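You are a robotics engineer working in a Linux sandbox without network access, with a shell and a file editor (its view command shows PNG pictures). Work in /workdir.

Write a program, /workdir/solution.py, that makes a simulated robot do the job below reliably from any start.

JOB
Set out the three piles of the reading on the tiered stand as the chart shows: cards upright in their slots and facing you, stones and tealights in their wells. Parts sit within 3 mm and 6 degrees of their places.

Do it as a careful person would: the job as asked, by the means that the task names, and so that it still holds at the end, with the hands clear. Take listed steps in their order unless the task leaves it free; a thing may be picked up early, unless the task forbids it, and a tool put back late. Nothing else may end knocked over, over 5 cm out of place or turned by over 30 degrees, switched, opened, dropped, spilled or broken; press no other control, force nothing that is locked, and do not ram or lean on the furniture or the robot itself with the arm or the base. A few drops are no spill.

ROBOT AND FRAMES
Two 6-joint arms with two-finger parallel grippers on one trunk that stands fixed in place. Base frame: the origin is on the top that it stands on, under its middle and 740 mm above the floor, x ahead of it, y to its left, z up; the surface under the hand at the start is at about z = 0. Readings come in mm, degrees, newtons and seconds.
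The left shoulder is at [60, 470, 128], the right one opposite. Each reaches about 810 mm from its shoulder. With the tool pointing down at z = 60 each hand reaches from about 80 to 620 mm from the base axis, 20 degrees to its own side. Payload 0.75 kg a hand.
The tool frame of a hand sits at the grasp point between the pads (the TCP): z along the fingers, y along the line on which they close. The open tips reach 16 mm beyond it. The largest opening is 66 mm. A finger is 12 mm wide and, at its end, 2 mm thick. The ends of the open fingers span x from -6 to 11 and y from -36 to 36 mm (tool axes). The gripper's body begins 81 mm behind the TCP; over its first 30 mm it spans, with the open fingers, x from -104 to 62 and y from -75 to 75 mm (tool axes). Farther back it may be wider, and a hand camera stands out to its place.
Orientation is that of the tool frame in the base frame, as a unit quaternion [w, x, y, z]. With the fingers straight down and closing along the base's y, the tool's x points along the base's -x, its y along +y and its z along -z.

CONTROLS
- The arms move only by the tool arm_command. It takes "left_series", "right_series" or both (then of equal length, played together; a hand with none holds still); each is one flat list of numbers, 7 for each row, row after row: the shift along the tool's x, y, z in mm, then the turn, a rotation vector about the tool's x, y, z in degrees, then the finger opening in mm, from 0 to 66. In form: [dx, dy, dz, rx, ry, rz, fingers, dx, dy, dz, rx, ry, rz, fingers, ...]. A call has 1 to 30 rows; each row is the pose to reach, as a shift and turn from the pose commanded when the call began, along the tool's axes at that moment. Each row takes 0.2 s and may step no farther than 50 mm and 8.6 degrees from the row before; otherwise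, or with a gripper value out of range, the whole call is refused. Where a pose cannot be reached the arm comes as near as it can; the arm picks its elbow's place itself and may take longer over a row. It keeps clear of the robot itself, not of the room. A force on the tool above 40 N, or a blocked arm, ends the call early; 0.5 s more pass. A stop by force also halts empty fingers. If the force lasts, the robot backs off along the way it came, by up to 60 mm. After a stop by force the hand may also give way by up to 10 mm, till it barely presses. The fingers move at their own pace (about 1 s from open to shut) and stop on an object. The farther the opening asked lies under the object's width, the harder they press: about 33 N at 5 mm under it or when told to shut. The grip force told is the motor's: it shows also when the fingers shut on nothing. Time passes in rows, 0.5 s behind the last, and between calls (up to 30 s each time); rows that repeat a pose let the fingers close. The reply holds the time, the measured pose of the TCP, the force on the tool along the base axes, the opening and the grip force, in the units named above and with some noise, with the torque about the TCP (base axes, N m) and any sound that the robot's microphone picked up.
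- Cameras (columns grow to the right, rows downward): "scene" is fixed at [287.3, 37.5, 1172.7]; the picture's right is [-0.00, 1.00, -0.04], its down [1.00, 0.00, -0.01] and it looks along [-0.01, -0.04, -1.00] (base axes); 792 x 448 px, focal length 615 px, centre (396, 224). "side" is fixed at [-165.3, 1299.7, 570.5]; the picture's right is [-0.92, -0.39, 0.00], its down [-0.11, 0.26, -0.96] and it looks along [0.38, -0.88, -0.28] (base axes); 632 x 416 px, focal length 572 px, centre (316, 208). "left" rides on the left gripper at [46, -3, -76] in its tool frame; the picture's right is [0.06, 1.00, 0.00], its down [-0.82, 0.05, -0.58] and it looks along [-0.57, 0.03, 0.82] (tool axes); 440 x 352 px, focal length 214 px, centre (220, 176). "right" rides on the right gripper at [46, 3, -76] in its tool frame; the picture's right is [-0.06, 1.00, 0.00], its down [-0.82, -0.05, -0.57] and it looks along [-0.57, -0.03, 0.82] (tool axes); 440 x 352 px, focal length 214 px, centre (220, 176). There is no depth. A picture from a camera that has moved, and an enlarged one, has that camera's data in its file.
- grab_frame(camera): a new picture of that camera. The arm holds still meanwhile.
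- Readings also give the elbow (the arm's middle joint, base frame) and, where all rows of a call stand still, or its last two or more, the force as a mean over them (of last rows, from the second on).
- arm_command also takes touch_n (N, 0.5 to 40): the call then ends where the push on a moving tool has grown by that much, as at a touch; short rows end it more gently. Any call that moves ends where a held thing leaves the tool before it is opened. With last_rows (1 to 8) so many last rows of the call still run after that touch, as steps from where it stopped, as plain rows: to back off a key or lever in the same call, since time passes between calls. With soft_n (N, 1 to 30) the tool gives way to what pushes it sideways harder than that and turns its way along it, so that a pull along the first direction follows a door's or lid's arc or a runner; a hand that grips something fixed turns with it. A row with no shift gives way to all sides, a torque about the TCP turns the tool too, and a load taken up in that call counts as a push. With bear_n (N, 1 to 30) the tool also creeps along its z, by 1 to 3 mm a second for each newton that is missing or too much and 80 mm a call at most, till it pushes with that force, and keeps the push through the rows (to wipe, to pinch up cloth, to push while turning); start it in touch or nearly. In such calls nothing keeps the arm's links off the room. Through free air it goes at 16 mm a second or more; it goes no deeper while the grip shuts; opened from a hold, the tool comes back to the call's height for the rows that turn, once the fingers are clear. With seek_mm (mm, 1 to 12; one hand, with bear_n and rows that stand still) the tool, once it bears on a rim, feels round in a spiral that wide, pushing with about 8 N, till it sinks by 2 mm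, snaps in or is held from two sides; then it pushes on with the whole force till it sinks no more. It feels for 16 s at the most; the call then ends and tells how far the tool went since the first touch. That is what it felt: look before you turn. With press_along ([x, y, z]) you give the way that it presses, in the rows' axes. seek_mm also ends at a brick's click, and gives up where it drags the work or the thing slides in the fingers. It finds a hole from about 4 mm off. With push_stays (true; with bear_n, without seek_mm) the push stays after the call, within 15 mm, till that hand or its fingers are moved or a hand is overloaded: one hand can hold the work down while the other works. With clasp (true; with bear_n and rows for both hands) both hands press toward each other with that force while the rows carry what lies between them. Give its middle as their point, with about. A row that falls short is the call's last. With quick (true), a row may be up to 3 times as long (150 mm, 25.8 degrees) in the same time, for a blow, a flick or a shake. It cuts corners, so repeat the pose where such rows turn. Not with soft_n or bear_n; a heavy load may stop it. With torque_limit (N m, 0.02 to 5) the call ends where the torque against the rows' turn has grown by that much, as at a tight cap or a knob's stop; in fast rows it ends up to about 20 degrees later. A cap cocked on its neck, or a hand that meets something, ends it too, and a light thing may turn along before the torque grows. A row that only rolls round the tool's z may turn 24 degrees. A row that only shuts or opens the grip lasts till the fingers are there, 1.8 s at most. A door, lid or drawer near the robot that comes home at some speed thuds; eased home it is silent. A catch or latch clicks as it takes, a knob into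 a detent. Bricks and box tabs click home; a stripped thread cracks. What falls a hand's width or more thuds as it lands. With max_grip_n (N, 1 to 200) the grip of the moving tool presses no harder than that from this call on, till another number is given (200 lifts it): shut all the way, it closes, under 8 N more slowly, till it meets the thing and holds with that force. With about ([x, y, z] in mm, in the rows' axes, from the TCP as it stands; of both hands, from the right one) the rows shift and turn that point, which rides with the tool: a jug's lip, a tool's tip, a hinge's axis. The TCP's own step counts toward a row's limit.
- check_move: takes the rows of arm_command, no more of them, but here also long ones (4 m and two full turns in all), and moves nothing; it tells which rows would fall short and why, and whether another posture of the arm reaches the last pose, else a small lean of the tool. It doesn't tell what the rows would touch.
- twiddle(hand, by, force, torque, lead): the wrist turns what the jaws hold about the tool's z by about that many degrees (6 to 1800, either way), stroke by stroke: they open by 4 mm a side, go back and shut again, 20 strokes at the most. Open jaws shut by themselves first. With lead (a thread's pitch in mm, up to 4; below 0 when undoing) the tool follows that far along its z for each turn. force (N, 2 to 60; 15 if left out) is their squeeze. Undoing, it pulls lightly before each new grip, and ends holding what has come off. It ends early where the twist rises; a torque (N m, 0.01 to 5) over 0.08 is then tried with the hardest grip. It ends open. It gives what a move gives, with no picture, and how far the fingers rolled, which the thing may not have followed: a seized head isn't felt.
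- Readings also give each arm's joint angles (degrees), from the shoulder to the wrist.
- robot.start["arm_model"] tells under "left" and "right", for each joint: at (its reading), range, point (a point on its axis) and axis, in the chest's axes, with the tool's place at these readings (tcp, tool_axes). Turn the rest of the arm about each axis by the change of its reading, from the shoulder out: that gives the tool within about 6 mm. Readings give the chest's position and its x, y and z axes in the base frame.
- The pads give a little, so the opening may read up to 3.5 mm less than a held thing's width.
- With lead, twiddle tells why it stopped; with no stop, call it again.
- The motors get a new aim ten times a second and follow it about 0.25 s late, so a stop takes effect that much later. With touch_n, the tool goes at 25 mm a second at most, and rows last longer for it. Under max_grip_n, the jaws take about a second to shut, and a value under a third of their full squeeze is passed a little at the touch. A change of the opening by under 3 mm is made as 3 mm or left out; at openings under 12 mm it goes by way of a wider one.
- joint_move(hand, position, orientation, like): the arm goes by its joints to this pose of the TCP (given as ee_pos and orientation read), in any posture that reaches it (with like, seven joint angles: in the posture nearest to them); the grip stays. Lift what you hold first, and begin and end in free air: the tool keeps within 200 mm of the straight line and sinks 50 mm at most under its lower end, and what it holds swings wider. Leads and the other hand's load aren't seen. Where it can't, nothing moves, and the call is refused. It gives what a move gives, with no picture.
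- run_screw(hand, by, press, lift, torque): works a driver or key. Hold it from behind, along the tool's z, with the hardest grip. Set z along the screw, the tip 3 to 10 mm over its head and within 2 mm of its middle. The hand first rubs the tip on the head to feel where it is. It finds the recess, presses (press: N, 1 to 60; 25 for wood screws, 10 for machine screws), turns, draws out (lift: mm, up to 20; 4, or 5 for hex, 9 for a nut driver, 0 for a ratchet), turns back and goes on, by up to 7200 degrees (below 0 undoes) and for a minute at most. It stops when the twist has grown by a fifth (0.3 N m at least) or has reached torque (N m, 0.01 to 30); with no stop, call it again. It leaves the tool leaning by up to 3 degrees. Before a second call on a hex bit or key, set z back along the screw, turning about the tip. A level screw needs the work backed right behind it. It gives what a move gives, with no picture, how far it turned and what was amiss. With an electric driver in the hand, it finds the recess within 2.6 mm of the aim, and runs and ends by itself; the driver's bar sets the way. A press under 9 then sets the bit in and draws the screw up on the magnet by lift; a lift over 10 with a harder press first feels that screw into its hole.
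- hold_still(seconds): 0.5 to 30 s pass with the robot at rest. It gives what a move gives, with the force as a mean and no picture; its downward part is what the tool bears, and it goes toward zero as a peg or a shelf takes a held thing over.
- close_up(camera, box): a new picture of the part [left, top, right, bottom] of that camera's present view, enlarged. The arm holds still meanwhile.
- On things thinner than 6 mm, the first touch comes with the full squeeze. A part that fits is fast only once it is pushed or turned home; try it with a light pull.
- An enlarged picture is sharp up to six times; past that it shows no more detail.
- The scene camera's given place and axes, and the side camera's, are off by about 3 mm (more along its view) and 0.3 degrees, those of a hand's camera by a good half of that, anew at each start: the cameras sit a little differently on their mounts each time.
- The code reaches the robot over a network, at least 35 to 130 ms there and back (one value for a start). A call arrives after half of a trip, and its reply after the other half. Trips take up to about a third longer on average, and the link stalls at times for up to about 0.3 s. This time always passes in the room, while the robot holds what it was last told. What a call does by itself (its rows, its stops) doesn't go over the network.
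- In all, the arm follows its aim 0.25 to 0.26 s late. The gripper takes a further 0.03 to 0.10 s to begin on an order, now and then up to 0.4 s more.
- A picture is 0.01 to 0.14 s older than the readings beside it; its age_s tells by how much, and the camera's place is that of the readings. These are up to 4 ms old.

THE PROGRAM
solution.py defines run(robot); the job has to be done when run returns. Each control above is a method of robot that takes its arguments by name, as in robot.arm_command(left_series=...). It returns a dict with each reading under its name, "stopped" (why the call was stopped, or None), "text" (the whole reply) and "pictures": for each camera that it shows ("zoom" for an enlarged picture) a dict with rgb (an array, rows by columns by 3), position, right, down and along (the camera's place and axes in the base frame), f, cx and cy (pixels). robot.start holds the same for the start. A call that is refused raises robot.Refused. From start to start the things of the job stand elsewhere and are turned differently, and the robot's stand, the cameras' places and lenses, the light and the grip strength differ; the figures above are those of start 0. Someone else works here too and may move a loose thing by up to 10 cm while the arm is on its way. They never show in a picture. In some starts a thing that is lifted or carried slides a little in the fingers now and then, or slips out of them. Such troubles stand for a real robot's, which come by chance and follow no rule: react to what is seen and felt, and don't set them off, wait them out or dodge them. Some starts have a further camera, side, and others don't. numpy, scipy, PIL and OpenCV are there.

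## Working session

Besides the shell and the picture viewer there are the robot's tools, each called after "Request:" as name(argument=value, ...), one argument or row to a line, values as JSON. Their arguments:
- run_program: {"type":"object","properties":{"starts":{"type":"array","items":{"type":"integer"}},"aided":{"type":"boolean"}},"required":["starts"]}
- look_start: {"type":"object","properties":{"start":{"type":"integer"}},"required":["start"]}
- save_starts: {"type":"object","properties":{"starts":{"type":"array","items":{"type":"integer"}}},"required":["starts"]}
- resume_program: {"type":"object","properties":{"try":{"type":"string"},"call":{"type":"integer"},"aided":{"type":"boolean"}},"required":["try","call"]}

Start 0 reads:
t: 0.0
left_ee_pos: [389.3, 622.8, 225.6]
left_orientation: [-0.013, -0.004, 1.0, -0.004]
left_contact_force: [-0.4, -0.4, -0.4]
left_ft_torque: [-0.01, -0.02, 0.02]
left_width: 66.0
left_grip_force: 0.1
left_joint angles: [-24.8, 1.8, 0.0, 88.4, -0.2, 91.4, -24.4]
left_elbow: [122.1, 499.1, 426.1]
right_ee_pos: [351.5, -349.6, 300.6]
right_orientation: [-0.008, -0.003, 1.0, -0.004]
right_contact_force: [0.1, -0.4, 0.3]
right_ft_torque: [0.0, 0.02, 0.03]
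right_width: 66.0
right_grip_force: 0.1
right_joint angles: [22.5, -6.2, 0.0, 83.2, -0.1, 104.1, 22.2]
right_elbow: [85.1, -460.0, 433.1]
chest position: [0.1, -0.0, 128.2]
chest axes: [[1.0, 0.0004, 0.0], [-0.0004, 1.0, 0.0], [0.0, 0.0, 1.0]]
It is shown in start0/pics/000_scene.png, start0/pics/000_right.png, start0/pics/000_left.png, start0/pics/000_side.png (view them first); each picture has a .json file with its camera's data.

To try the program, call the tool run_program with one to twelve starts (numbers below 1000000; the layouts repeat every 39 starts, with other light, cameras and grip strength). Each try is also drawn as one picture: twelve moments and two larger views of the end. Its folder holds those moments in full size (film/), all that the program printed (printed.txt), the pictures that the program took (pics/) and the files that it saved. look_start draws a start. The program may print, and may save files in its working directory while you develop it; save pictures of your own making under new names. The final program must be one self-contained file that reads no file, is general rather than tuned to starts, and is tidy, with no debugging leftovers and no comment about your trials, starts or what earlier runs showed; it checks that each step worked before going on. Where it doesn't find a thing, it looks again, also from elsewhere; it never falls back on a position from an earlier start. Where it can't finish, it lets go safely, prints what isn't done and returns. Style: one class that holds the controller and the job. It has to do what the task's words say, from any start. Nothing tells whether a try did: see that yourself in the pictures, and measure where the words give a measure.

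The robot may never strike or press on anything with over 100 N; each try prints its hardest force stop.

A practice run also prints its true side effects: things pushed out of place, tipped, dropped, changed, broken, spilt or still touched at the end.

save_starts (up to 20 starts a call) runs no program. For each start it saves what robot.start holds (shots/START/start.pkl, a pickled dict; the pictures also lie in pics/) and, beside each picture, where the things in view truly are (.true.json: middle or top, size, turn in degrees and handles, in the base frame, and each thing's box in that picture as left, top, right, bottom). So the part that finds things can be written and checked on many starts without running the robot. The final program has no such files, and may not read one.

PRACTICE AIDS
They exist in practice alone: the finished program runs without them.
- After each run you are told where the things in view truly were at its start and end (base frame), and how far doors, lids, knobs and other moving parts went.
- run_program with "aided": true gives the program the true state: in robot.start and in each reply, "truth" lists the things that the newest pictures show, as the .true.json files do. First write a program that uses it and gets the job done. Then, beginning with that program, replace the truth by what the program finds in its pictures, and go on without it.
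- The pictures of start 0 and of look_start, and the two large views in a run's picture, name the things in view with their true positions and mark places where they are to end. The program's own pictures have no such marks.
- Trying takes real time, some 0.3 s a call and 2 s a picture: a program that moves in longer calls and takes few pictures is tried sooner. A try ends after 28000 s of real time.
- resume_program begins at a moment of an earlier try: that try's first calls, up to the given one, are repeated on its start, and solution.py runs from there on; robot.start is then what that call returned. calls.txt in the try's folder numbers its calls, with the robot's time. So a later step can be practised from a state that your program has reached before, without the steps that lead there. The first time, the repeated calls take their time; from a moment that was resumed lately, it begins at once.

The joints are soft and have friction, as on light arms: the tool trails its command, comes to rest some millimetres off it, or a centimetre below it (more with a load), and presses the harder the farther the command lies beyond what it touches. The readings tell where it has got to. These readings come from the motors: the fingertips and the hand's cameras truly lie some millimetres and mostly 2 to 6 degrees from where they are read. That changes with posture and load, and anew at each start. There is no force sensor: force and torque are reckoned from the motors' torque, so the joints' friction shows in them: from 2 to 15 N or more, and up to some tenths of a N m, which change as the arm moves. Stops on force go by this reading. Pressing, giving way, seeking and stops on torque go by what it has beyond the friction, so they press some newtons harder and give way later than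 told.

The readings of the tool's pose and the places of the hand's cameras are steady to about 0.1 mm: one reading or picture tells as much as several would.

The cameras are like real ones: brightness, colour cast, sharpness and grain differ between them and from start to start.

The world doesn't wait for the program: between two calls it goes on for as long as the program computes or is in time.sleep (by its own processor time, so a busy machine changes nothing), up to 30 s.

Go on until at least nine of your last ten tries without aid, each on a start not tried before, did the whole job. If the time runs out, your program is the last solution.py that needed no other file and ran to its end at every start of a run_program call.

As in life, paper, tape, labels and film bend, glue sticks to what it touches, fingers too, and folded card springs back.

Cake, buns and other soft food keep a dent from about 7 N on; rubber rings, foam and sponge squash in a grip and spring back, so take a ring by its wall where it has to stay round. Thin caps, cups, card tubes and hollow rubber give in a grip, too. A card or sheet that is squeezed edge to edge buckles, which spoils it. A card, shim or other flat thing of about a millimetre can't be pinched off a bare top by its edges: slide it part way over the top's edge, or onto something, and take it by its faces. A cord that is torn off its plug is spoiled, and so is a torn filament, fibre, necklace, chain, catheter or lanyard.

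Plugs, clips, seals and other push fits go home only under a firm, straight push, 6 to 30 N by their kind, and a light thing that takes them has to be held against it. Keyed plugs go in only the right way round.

```bash
cd /workdir; ls -laR . | head -50; for f in start0/pics/*.json; do echo $f; cat $f; echo; done; nproc; free -g; python3 -V; pip list 2>/dev/null
```

```text
.:
total 16
drwxr-xr-x  4 agent agent 4096 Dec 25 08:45 .
drwxr-xr-x 22 root  root  4096 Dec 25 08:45 ..
drwxr-xr-x  2 agent agent 4096 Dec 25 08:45 pics
drwxr-xr-x  3 agent agent 4096 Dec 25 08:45 start0

./pics:
total 8
drwxr-xr-x 2 agent agent 4096 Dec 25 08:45 .
drwxr-xr-x 4 agent agent 4096 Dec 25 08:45 ..

./start0:
total 12
drwxr-xr-x 3 agent agent 4096 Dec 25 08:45 .
drwxr-xr-x 4 agent agent 4096 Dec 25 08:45 ..
drwxr-xr-x 2 agent agent 4096 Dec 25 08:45 pics

./start0/pics:
total 1256
drwxr-xr-x 2 agent agent   4096 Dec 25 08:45 .
drwxr-xr-x 3 agent agent   4096 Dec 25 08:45 ..
-rw-r--r-- 1 agent agent    196 Jan  1  1970 000_left.json
-rw-r--r-- 1 agent agent 197266 Jan  1  1970 000_left.png
-rw-r--r-- 1 agent agent    198 Jan  1  1970 000_right.json
-rw-r--r-- 1 agent agent 196428 Jan  1  1970 000_right.png
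-rw-r--r-- 1 agent agent    195 Jan  1  1970 000_scene.json
-rw-r--r-- 1 agent agent 477402 Jan  1  1970 000_scene.png
-rw-r--r-- 1 agent agent    198 Jan  1  1970 000_side.json
-rw-r--r-- 1 agent agent 381267 Jan  1  1970 000_side.png
start0/pics/000_left.json
{"position": [345.5, 620.4, 303.4], "right": [-0.0671, 0.9977, -0.0059], "down": [0.8306, 0.0591, 0.5538], "along": [0.5528, 0.0322, -0.8327], "f": 213.8, "cx": 220.0, "cy": 176.0, "age_s": 0.041}
start0/pics/000_right.json
{"position": [306.8, -346.8, 377.0], "right": [0.0541, 0.9985, -0.0084], "down": [0.8257, -0.0399, 0.5626], "along": [0.5615, -0.0374, -0.8267], "f": 213.8, "cx": 220.0, "cy": 176.0, "age_s": 0.047}
start0/pics/000_scene.json
{"position": [287.3, 37.5, 1172.7], "right": [-0.0004, 0.9992, -0.0398], "down": [1.0, 0.0002, -0.0057], "along": [-0.0057, -0.0399, -0.9992], "f": 615.4, "cx": 396.0, "cy": 224.0, "age_s": 0.12}
start0/pics/000_side.json
{"position": [-165.3, 1299.7, 570.5], "right": [-0.9194, -0.3932, 0.0], "down": [-0.1106, 0.2587, -0.9596], "along": [0.3773, -0.8823, -0.2814], "f": 571.5, "cx": 316.0, "cy": 208.0, "age_s": 0.108}
2
               total        used        free      shared  buff/cache   available
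Mem:               3           0           3           0           0           3
Swap:              0           0           0
Python 3.13.15
```

View /workdir/start0/pics/000_scene.png

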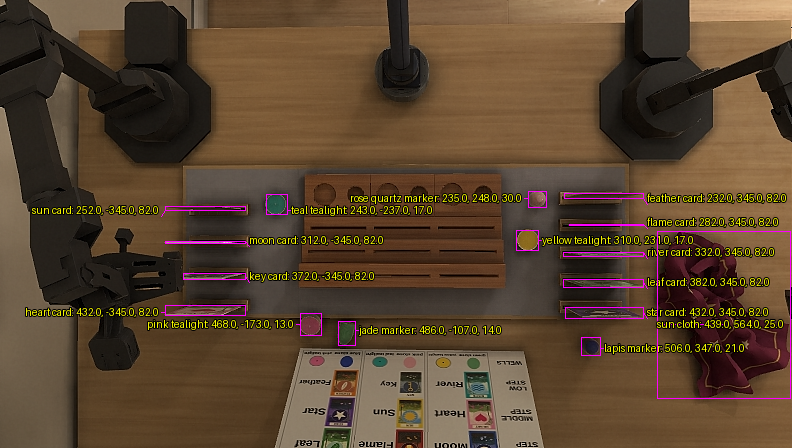

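View /workdir/start0/pics/000_right.png

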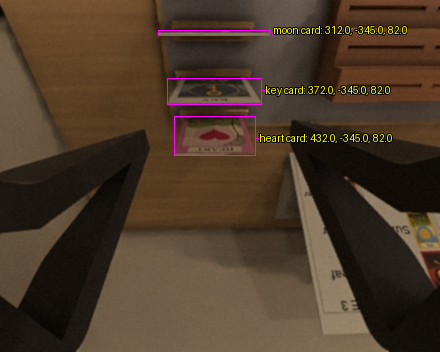

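View /workdir/start0/pics/000_left.png

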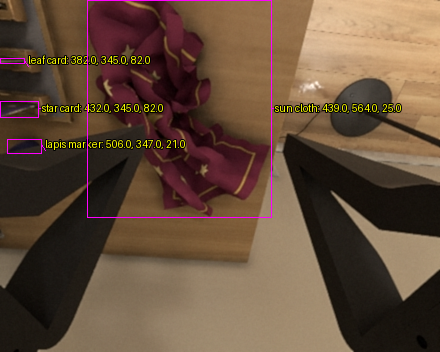

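View /workdir/start0/pics/000_side.png

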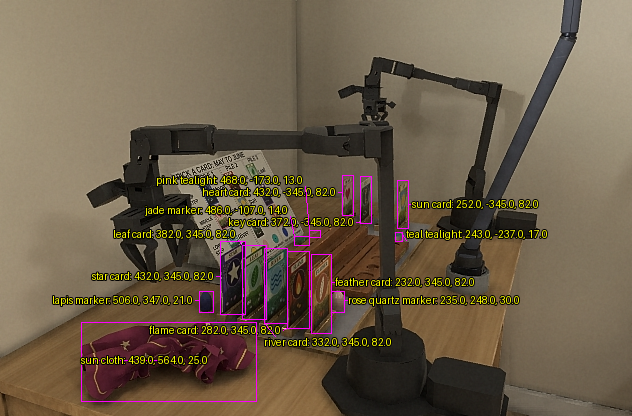

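Request:
save_starts(
  starts=[0,1,2,3,4,5,6,7,8,9,10,11,12,13,14,15,16,17,18,19],
)

```text
shots/0: start.pkl, pics/000_scene.true.json, pics/000_right.true.json, pics/000_left.true.json, pics/000_side.true.json
shots/1: start.pkl, pics/000_scene.true.json, pics/000_right.true.json, pics/000_left.true.json, pics/000_side.true.json
shots/2: start.pkl, pics/000_scene.true.json, pics/000_right.true.json, pics/000_left.true.json, pics/000_side.true.json
shots/3: start.pkl, pics/000_scene.true.json, pics/000_right.true.json, pics/000_left.true.json, pics/000_side.true.json
shots/4: start.pkl, pics/000_scene.true.json, pics/000_right.true.json, pics/000_left.true.json, pics/000_side.true.json
shots/5: start.pkl, pics/000_scene.true.json, pics/000_right.true.json, pics/000_left.true.json, pics/000_side.true.json
shots/6: start.pkl, pics/000_scene.true.json, pics/000_right.true.json, pics/000_left.true.json, pics/000_side.true.json
shots/7: start.pkl, pics/000_scene.true.json, pics/000_right.true.json, pics/000_left.true.json, pics/000_side.true.json
shots/8: start.pkl, pics/000_scene.true.json, pics/000_right.true.json, pics/000_left.true.json, pics/000_side.true.json
shots/9: start.pkl, pics/000_scene.true.json, pics/000_right.true.json, pics/000_left.true.json, pics/000_side.true.json
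shots/10: start.pkl, pics/000_scene.true.json, pics/000_right.true.json, pics/000_left.true.json, pics/000_side.true.json
shots/11: start.pkl, pics/000_scene.true.json, pics/000_right.true.json, pics/000_left.true.json, pics/000_side.true.json
shots/12: start.pkl, pics/000_scene.true.json, pics/000_right.true.json, pics/000_left.true.json, pics/000_side.true.json
shots/13: start.pkl, pics/000_scene.true.json, pics/000_right.true.json, pics/000_left.true.json, pics/000_side.true.json
shots/14: start.pkl, pics/000_scene.true.json, pics/000_right.true.json, pics/000_left.true.json, pics/000_side.true.json
shots/15: start.pkl, pics/000_scene.true.json, pics/000_right.true.json, pics/000_left.true.json, pics/000_side.true.json
shots/16: start.pkl, pics/000_scene.true.json, pics/000_right.true.json, pics/000_left.true.json, pics/000_side.true.json
shots/17: start.pkl, pics/000_scene.true.json, pics/000_right.true.json, pics/000_left.true.json, pics/000_side.true.json
shots/18: start.pkl, pics/000_scene.true.json, pics/000_right.true.json, pics/000_left.true.json, pics/000_side.true.json
shots/19: start.pkl, pics/000_scene.true.json, pics/000_right.true.json, pics/000_left.true.json, pics/000_side.true.json
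```

Request:
look_start(
  start=1,
)

```text
t: 0.0
left_ee_pos: [394.5, 611.0, 226.9]
left_orientation: [-0.013, -0.003, 1.0, -0.004]
left_contact_force: [-0.8, -0.5, -0.7]
left_ft_torque: [0.01, 0.01, -0.04]
left_width: 65.9
left_grip_force: 0.0
left_joint angles: [-22.8, 1.7, 0.0, 88.2, -0.1, 91.7, -22.5]
left_elbow: [122.9, 496.7, 426.0]
right_ee_pos: [356.7, -399.1, 312.8]
right_orientation: [-0.008, -0.001, 1.0, -0.003]
right_contact_force: [-0.5, 1.0, 0.4]
right_ft_torque: [0.0, -0.03, -0.03]
right_width: 65.9
right_grip_force: 0.2
right_joint angles: [13.5, -7.6, 0.0, 82.3, -0.1, 106.4, 13.4]
right_elbow: [78.9, -466.0, 433.0]
chest position: [-0.0, -0.1, 128.0]
chest axes: [[1.0, 0.0, 0.0], [0.0, 1.0, 0.0], [0.0, 0.0, 1.0]]
pictures: runs/002_start1/pics/000_scene.png, runs/002_start1/pics/000_right.png, runs/002_start1/pics/000_left.png, runs/002_start1/pics/000_side.png
```

Request:
save_starts(
  starts=[20,21,22,23,24,25,26,27,28,29,30,31,32,33,34,35,36,37,38,39],
)

```text
shots/20: start.pkl, pics/000_scene.true.json, pics/000_right.true.json, pics/000_left.true.json, pics/000_side.true.json
shots/21: start.pkl, pics/000_scene.true.json, pics/000_right.true.json, pics/000_left.true.json, pics/000_side.true.json
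shots/22: start.pkl, pics/000_scene.true.json, pics/000_right.true.json, pics/000_left.true.json, pics/000_side.true.json
shots/23: start.pkl, pics/000_scene.true.json, pics/000_right.true.json, pics/000_left.true.json, pics/000_side.true.json
shots/24: start.pkl, pics/000_scene.true.json, pics/000_right.true.json, pics/000_left.true.json, pics/000_side.true.json
shots/25: start.pkl, pics/000_scene.true.json, pics/000_right.true.json, pics/000_left.true.json, pics/000_side.true.json
shots/26: start.pkl, pics/000_scene.true.json, pics/000_right.true.json, pics/000_left.true.json, pics/000_side.true.json
shots/27: start.pkl, pics/000_scene.true.json, pics/000_right.true.json, pics/000_left.true.json, pics/000_side.true.json
shots/28: start.pkl, pics/000_scene.true.json, pics/000_right.true.json, pics/000_left.true.json, pics/000_side.true.json
shots/29: start.pkl, pics/000_scene.true.json, pics/000_right.true.json, pics/000_left.true.json, pics/000_side.true.json
shots/30: start.pkl, pics/000_scene.true.json, pics/000_right.true.json, pics/000_left.true.json, pics/000_side.true.json
shots/31: start.pkl, pics/000_scene.true.json, pics/000_right.true.json, pics/000_left.true.json, pics/000_side.true.json
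shots/32: start.pkl, pics/000_scene.true.json, pics/000_right.true.json, pics/000_left.true.json, pics/000_side.true.json
shots/33: start.pkl, pics/000_scene.true.json, pics/000_right.true.json, pics/000_left.true.json, pics/000_side.true.json
shots/34: start.pkl, pics/000_scene.true.json, pics/000_right.true.json, pics/000_left.true.json, pics/000_side.true.json
shots/35: start.pkl, pics/000_scene.true.json, pics/000_right.true.json, pics/000_left.true.json, pics/000_side.true.json
shots/36: start.pkl, pics/000_scene.true.json, pics/000_right.true.json, pics/000_left.true.json, pics/000_side.true.json
shots/37: start.pkl, pics/000_scene.true.json, pics/000_right.true.json, pics/000_left.true.json, pics/000_side.true.json
shots/38: start.pkl, pics/000_scene.true.json, pics/000_right.true.json, pics/000_left.true.json, pics/000_side.true.json
shots/39: start.pkl, pics/000_scene.true.json, pics/000_right.true.json, pics/000_left.true.json, pics/000_side.true.json
```

```bash
cd /workdir; ls -R shots/0 runs; cat shots/0/pics/000_scene.true.json; echo; python3 -c "
import pickle
d=pickle.load(open('shots/0/start.pkl','rb'))
for k,v in d.items():
    if k=='pictures':
        for c,p in v.items(): print(c,{a:(b.shape if a=='rgb' else b) for a,b in p.items()})
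    else: print(k,':',v)
import numpy, scipy, cv2, PIL
print(numpy.__version__, scipy.__version__, cv2.__version__, PIL.__version__)
"
```

```text
runs:
002_start1

runs/002_start1:
pics

runs/002_start1/pics:
000_left.json
000_left.png
000_right.json
000_right.png
000_scene.json
000_scene.png
000_side.json
000_side.png

shots/0:
pics
start.pkl

shots/0/pics:
000_left.json
000_left.png
000_left.true.json
000_right.json
000_right.png
000_right.true.json
000_scene.json
000_scene.png
000_scene.true.json
000_side.json
000_side.png
000_side.true.json
{"time_s": 0.0, "things": [{"name": "moon card", "centre": [312.0, -345.0, 82.0], "size": [97.0, 1.0, 142.0], "yaw": -90.0, "tilt": 0, "foot_top_z": [11.0, 153.0], "box": [165, 241, 245, 243]}, {"name": "flame card", "centre": [282.0, 345.0, 82.0], "size": [97.0, 1.0, 142.0], "yaw": -90.0, "tilt": 0, "foot_top_z": [11.0, 153.0], "box": [569, 224, 643, 225]}, {"name": "leaf card", "centre": [382.0, 345.0, 82.0], "size": [97.0, 1.0, 142.0], "yaw": -90.0, "tilt": 0, "foot_top_z": [11.0, 153.0], "box": [563, 279, 643, 287]}, {"name": "heart card", "centre": [432.0, -345.0, 82.0], "size": [97.0, 1.0, 142.0], "yaw": -90.0, "tilt": 0, "foot_top_z": [11.0, 153.0], "box": [165, 305, 245, 315]}, {"name": "sun card", "centre": [252.0, -345.0, 82.0], "size": [97.0, 1.0, 142.0], "yaw": -90.0, "tilt": 0, "foot_top_z": [11.0, 153.0], "box": [165, 206, 245, 210]}, {"name": "star card", "centre": [432.0, 345.0, 82.0], "size": [97.0, 1.0, 142.0], "yaw": -90.0, "tilt": 0, "foot_top_z": [11.0, 153.0], "box": [565, 307, 643, 318]}, {"name": "river card", "centre": [332.0, 345.0, 82.0], "size": [97.0, 1.0, 142.0], "yaw": -90.0, "tilt": 0, "foot_top_z": [11.0, 153.0], "box": [563, 252, 643, 256]}, {"name": "key card", "centre": [372.0, -345.0, 82.0],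 "size": [97.0, 1.0, 142.0], "yaw": -90.0, "tilt": 0, "foot_top_z": [11.0, 153.0], "box": [183, 273, 245, 279]}, {"name": "feather card", "centre": [232.0, 345.0, 82.0], "size": [97.0, 1.0, 142.0], "yaw": -90.0, "tilt": 0, "foot_top_z": [11.0, 153.0], "box": [564, 193, 643, 198]}, {"name": "jade marker", "centre": [486.0, -107.0, 14.0], "size": [29.0, 29.0, 42.0], "yaw": 76.0, "tilt": 89, "foot_top_z": [-4.0, 32.0], "box": [338, 321, 355, 345]}, {"name": "yellow tealight", "centre": [310.0, 231.0, 17.0], "size": [39.0, 39.0, 15.0], "yaw": 137.0, "tilt": 0, "foot_top_z": [9.0, 24.0], "box": [516, 230, 538, 250]}, {"name": "rose quartz marker", "centre": [235.0, 248.0, 30.0], "size": [29.0, 29.0, 42.0], "yaw": 148.0, "tilt": 0, "foot_top_z": [9.0, 51.0], "box": [528, 191, 546, 207]}, {"name": "teal tealight", "centre": [243.0, -237.0, 17.0], "size": [39.0, 39.0, 15.0], "yaw": 90.0, "tilt": 0, "foot_top_z": [9.0, 24.0], "box": [266, 194, 287, 214]}, {"name": "lapis marker", "centre": [506.0, 347.0, 21.0], "size": [29.0, 29.0, 42.0], "yaw": -114.0, "tilt": 0, "foot_top_z": [0.0, 42.0], "box": [581, 337, 600, 355]}, {"name": "pink tealight", "centre": [468.0, -173.0, 13.0], "size": [39.0, 39.0, 15.0], "yaw": -48.0, "tilt": 20, "foot_top_z": [-3.0, 30.0], "box": [300, 313, 321, 335]}, {"name": "sun cloth", "centre": [439.0, 564.0, 25.0], "corners": [[293.0, 506.0, 27.0], [405.0, 468.0, 15.0], [599.0, 559.0, 8.0], [463.0, 706.0, 12.0]], "top_z": 72.0, "own_corners": [[325.0, 579.0, 54.0], [368.0, 530.0, 1.0], [598.0, 545.0, 15.0], [463.0, 706.0, 12.0]], "lies_open": 0.31, "box": [657, 231, 790, 398]}]}
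stopped : None
text : t: 0.0
left_ee_pos: [389.3, 622.8, 225.6]
left_orientation: [-0.013, -0.004, 1.0, -0.004]
left_contact_force: [-0.4, -0.4, -0.4]
left_ft_torque: [-0.01, -0.02, 0.02]
left_width: 66.0
left_grip_force: 0.1
left_joint angles: [-24.8, 1.8, 0.0, 88.4, -0.2, 91.4, -24.4]
left_elbow: [122.1, 499.1, 426.1]
right_ee_pos: [351.5, -349.6, 300.6]
right_orientation: [-0.008, -0.003, 1.0, -0.004]
right_contact_force: [0.1, -0.4, 0.3]
right_ft_torque: [0.0, 0.02, 0.03]
right_width: 66.0
right_grip_force: 0.1
right_joint angles: [22.5, -6.2, 0.0, 83.2, -0.1, 104.1, 22.2]
right_elbow: [85.1, -460.0, 433.1]
chest position: [0.1, -0.0, 128.2]
chest axes: [[1.0, 0.0004, 0.0], [-0.0004, 1.0, 0.0], [0.0, 0.0, 1.0]]
t : 0.0
left_ee_pos : [389.3, 622.8, 225.6]
left_orientation : [-0.013, -0.004, 1.0, -0.004]
left_contact_force : [-0.4, -0.4, -0.4]
left_ft_torque : [-0.01, -0.02, 0.02]
left_width : 66.0
left_grip_force : 0.1
left_joint angles : [-24.8, 1.8, 0.0, 88.4, -0.2, 91.4, -24.4]
left_elbow : [122.1, 499.1, 426.1]
right_ee_pos : [351.5, -349.6, 300.6]
right_orientation : [-0.008, -0.003, 1.0, -0.004]
right_contact_force : [0.1, -0.4, 0.3]
right_ft_torque : [0.0, 0.02, 0.03]
right_width : 66.0
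right_grip_force : 0.1
right_joint angles : [22.5, -6.2, 0.0, 83.2, -0.1, 104.1, 22.2]
right_elbow : [85.1, -460.0, 433.1]
chest position : [0.1, -0.0, 128.2]
chest axes : [[1.0, 0.0004, 0.0], [-0.0004, 1.0, 0.0], [0.0, 0.0, 1.0]]
scene {'position': array([ 287.3,   37.5, 1172.7]), 'right': array([-4.000e-04,  9.992e-01, -3.980e-02]), 'down': array([ 1.0e+00,  2.0e-04, -5.7e-03]), 'along': array([-0.0057, -0.0399, -0.9992]), 'f': 615.4, 'cx': 396.0, 'cy': 224.0, 'age_s': 0.12, 'rgb': (448, 792, 3)}
right {'position': array([ 306.8, -346.8,  377. ]), 'right': array([ 0.0541,  0.9985, -0.0084]), 'down': array([ 0.8257, -0.0399,  0.5626]), 'along': array([ 0.5615, -0.0374, -0.8267]), 'f': 213.8, 'cx': 220.0, 'cy': 176.0, 'age_s': 0.047, 'rgb': (352, 440, 3)}
left {'position': array([345.5, 620.4, 303.4]), 'right': array([-0.0671,  0.9977, -0.0059]), 'down': array([0.8306, 0.0591, 0.5538]), 'along': array([ 0.5528,  0.0322, -0.8327]), 'f': 213.8, 'cx': 220.0, 'cy': 176.0, 'age_s': 0.041, 'rgb': (352, 440, 3)}
side {'position': array([-165.3, 1299.7,  570.5]), 'right': array([-0.9194, -0.3932,  0.    ]), 'down': array([-0.1106,  0.2587, -0.9596]), 'along': array([ 0.3773, -0.8823, -0.2814]), 'f': 571.5, 'cx': 316.0, 'cy': 208.0, 'age_s': 0.108, 'rgb': (416, 632, 3)}
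arm_model : {'left': {'at': [-24.75, 1.76, 0.0, 88.4, -0.19, 91.44, -24.43], 'range': [[-175.0, 175.0], [-104.0, 70.0], [0.0, 0.0], [2.0, 178.0], [-175.0, 175.0], [-105.0, 126.0], [-175.0, 175.0]], 'point': [[60.0, 470.0, -48.0], [60.0, 470.0, 0.0], [60.0, 470.0, 0.0], [122.4, 498.8, 298.1], [304.0, 582.5, 297.5], [394.9, 624.4, 297.2], [392.0, 623.5, 192.5]], 'axis': [[0.0, 0.0, -1.0], [-0.4187, 0.9081, 0.0], [0.0, 0.0, 0.0], [-0.4187, 0.9081, 0.0], [-0.9081, -0.4187, 0.0028], [-0.4187, 0.9081, 0.0033], [0.0268, 0.0087, 0.9996]], 'slides': [False, False, False, False, False, False, False], 'tcp': [389.6, 622.7, 97.6], 'tool_axes': [[-0.9996, -0.0063, 0.0261], [-0.0065, 0.9999, -0.0085], [-0.026, -0.0087, -0.9996]]}, 'right': {'at': [22.5, -6.19, 0.0, 83.21, -0.09, 104.09, 22.16], 'range': [[-175.0, 175.0], [-104.0, 70.0], [0.0, 0.0], [2.0, 178.0], [-175.0, 175.0], [-105.0, 126.0], [-175.0, 175.0]], 'point': [[60.0, -470.0, -48.0], [60.0, -470.0, 0.0], [60.0, -470.0, 0.0], [84.8, -459.7, 304.7], [264.8, -385.2, 349.6], [354.9, -347.9, 372.1], [353.1, -348.8, 267.4]], 'axis': [[0.0, 0.0, 1.0], [-0.3827, 0.9239, 0.0], [0.0, 0.0, 0.0], [-0.3827, 0.9239, 0.0], [0.9003, 0.3729, 0.2247], [-0.3823, 0.924, -0.0016], [-0.0173, -0.0088, -0.9998]], 'slides': [False, False, False, False, False, False, False], 'tcp': [351.5, -349.6, 172.4], 'tool_axes': [[-0.9999, -0.0047, 0.0165], [-0.0048, 1.0, -0.0088], [-0.0165, -0.0088, -0.9998]]}}
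2.3.5 1.16.1 4.12.0 12.3.0
```

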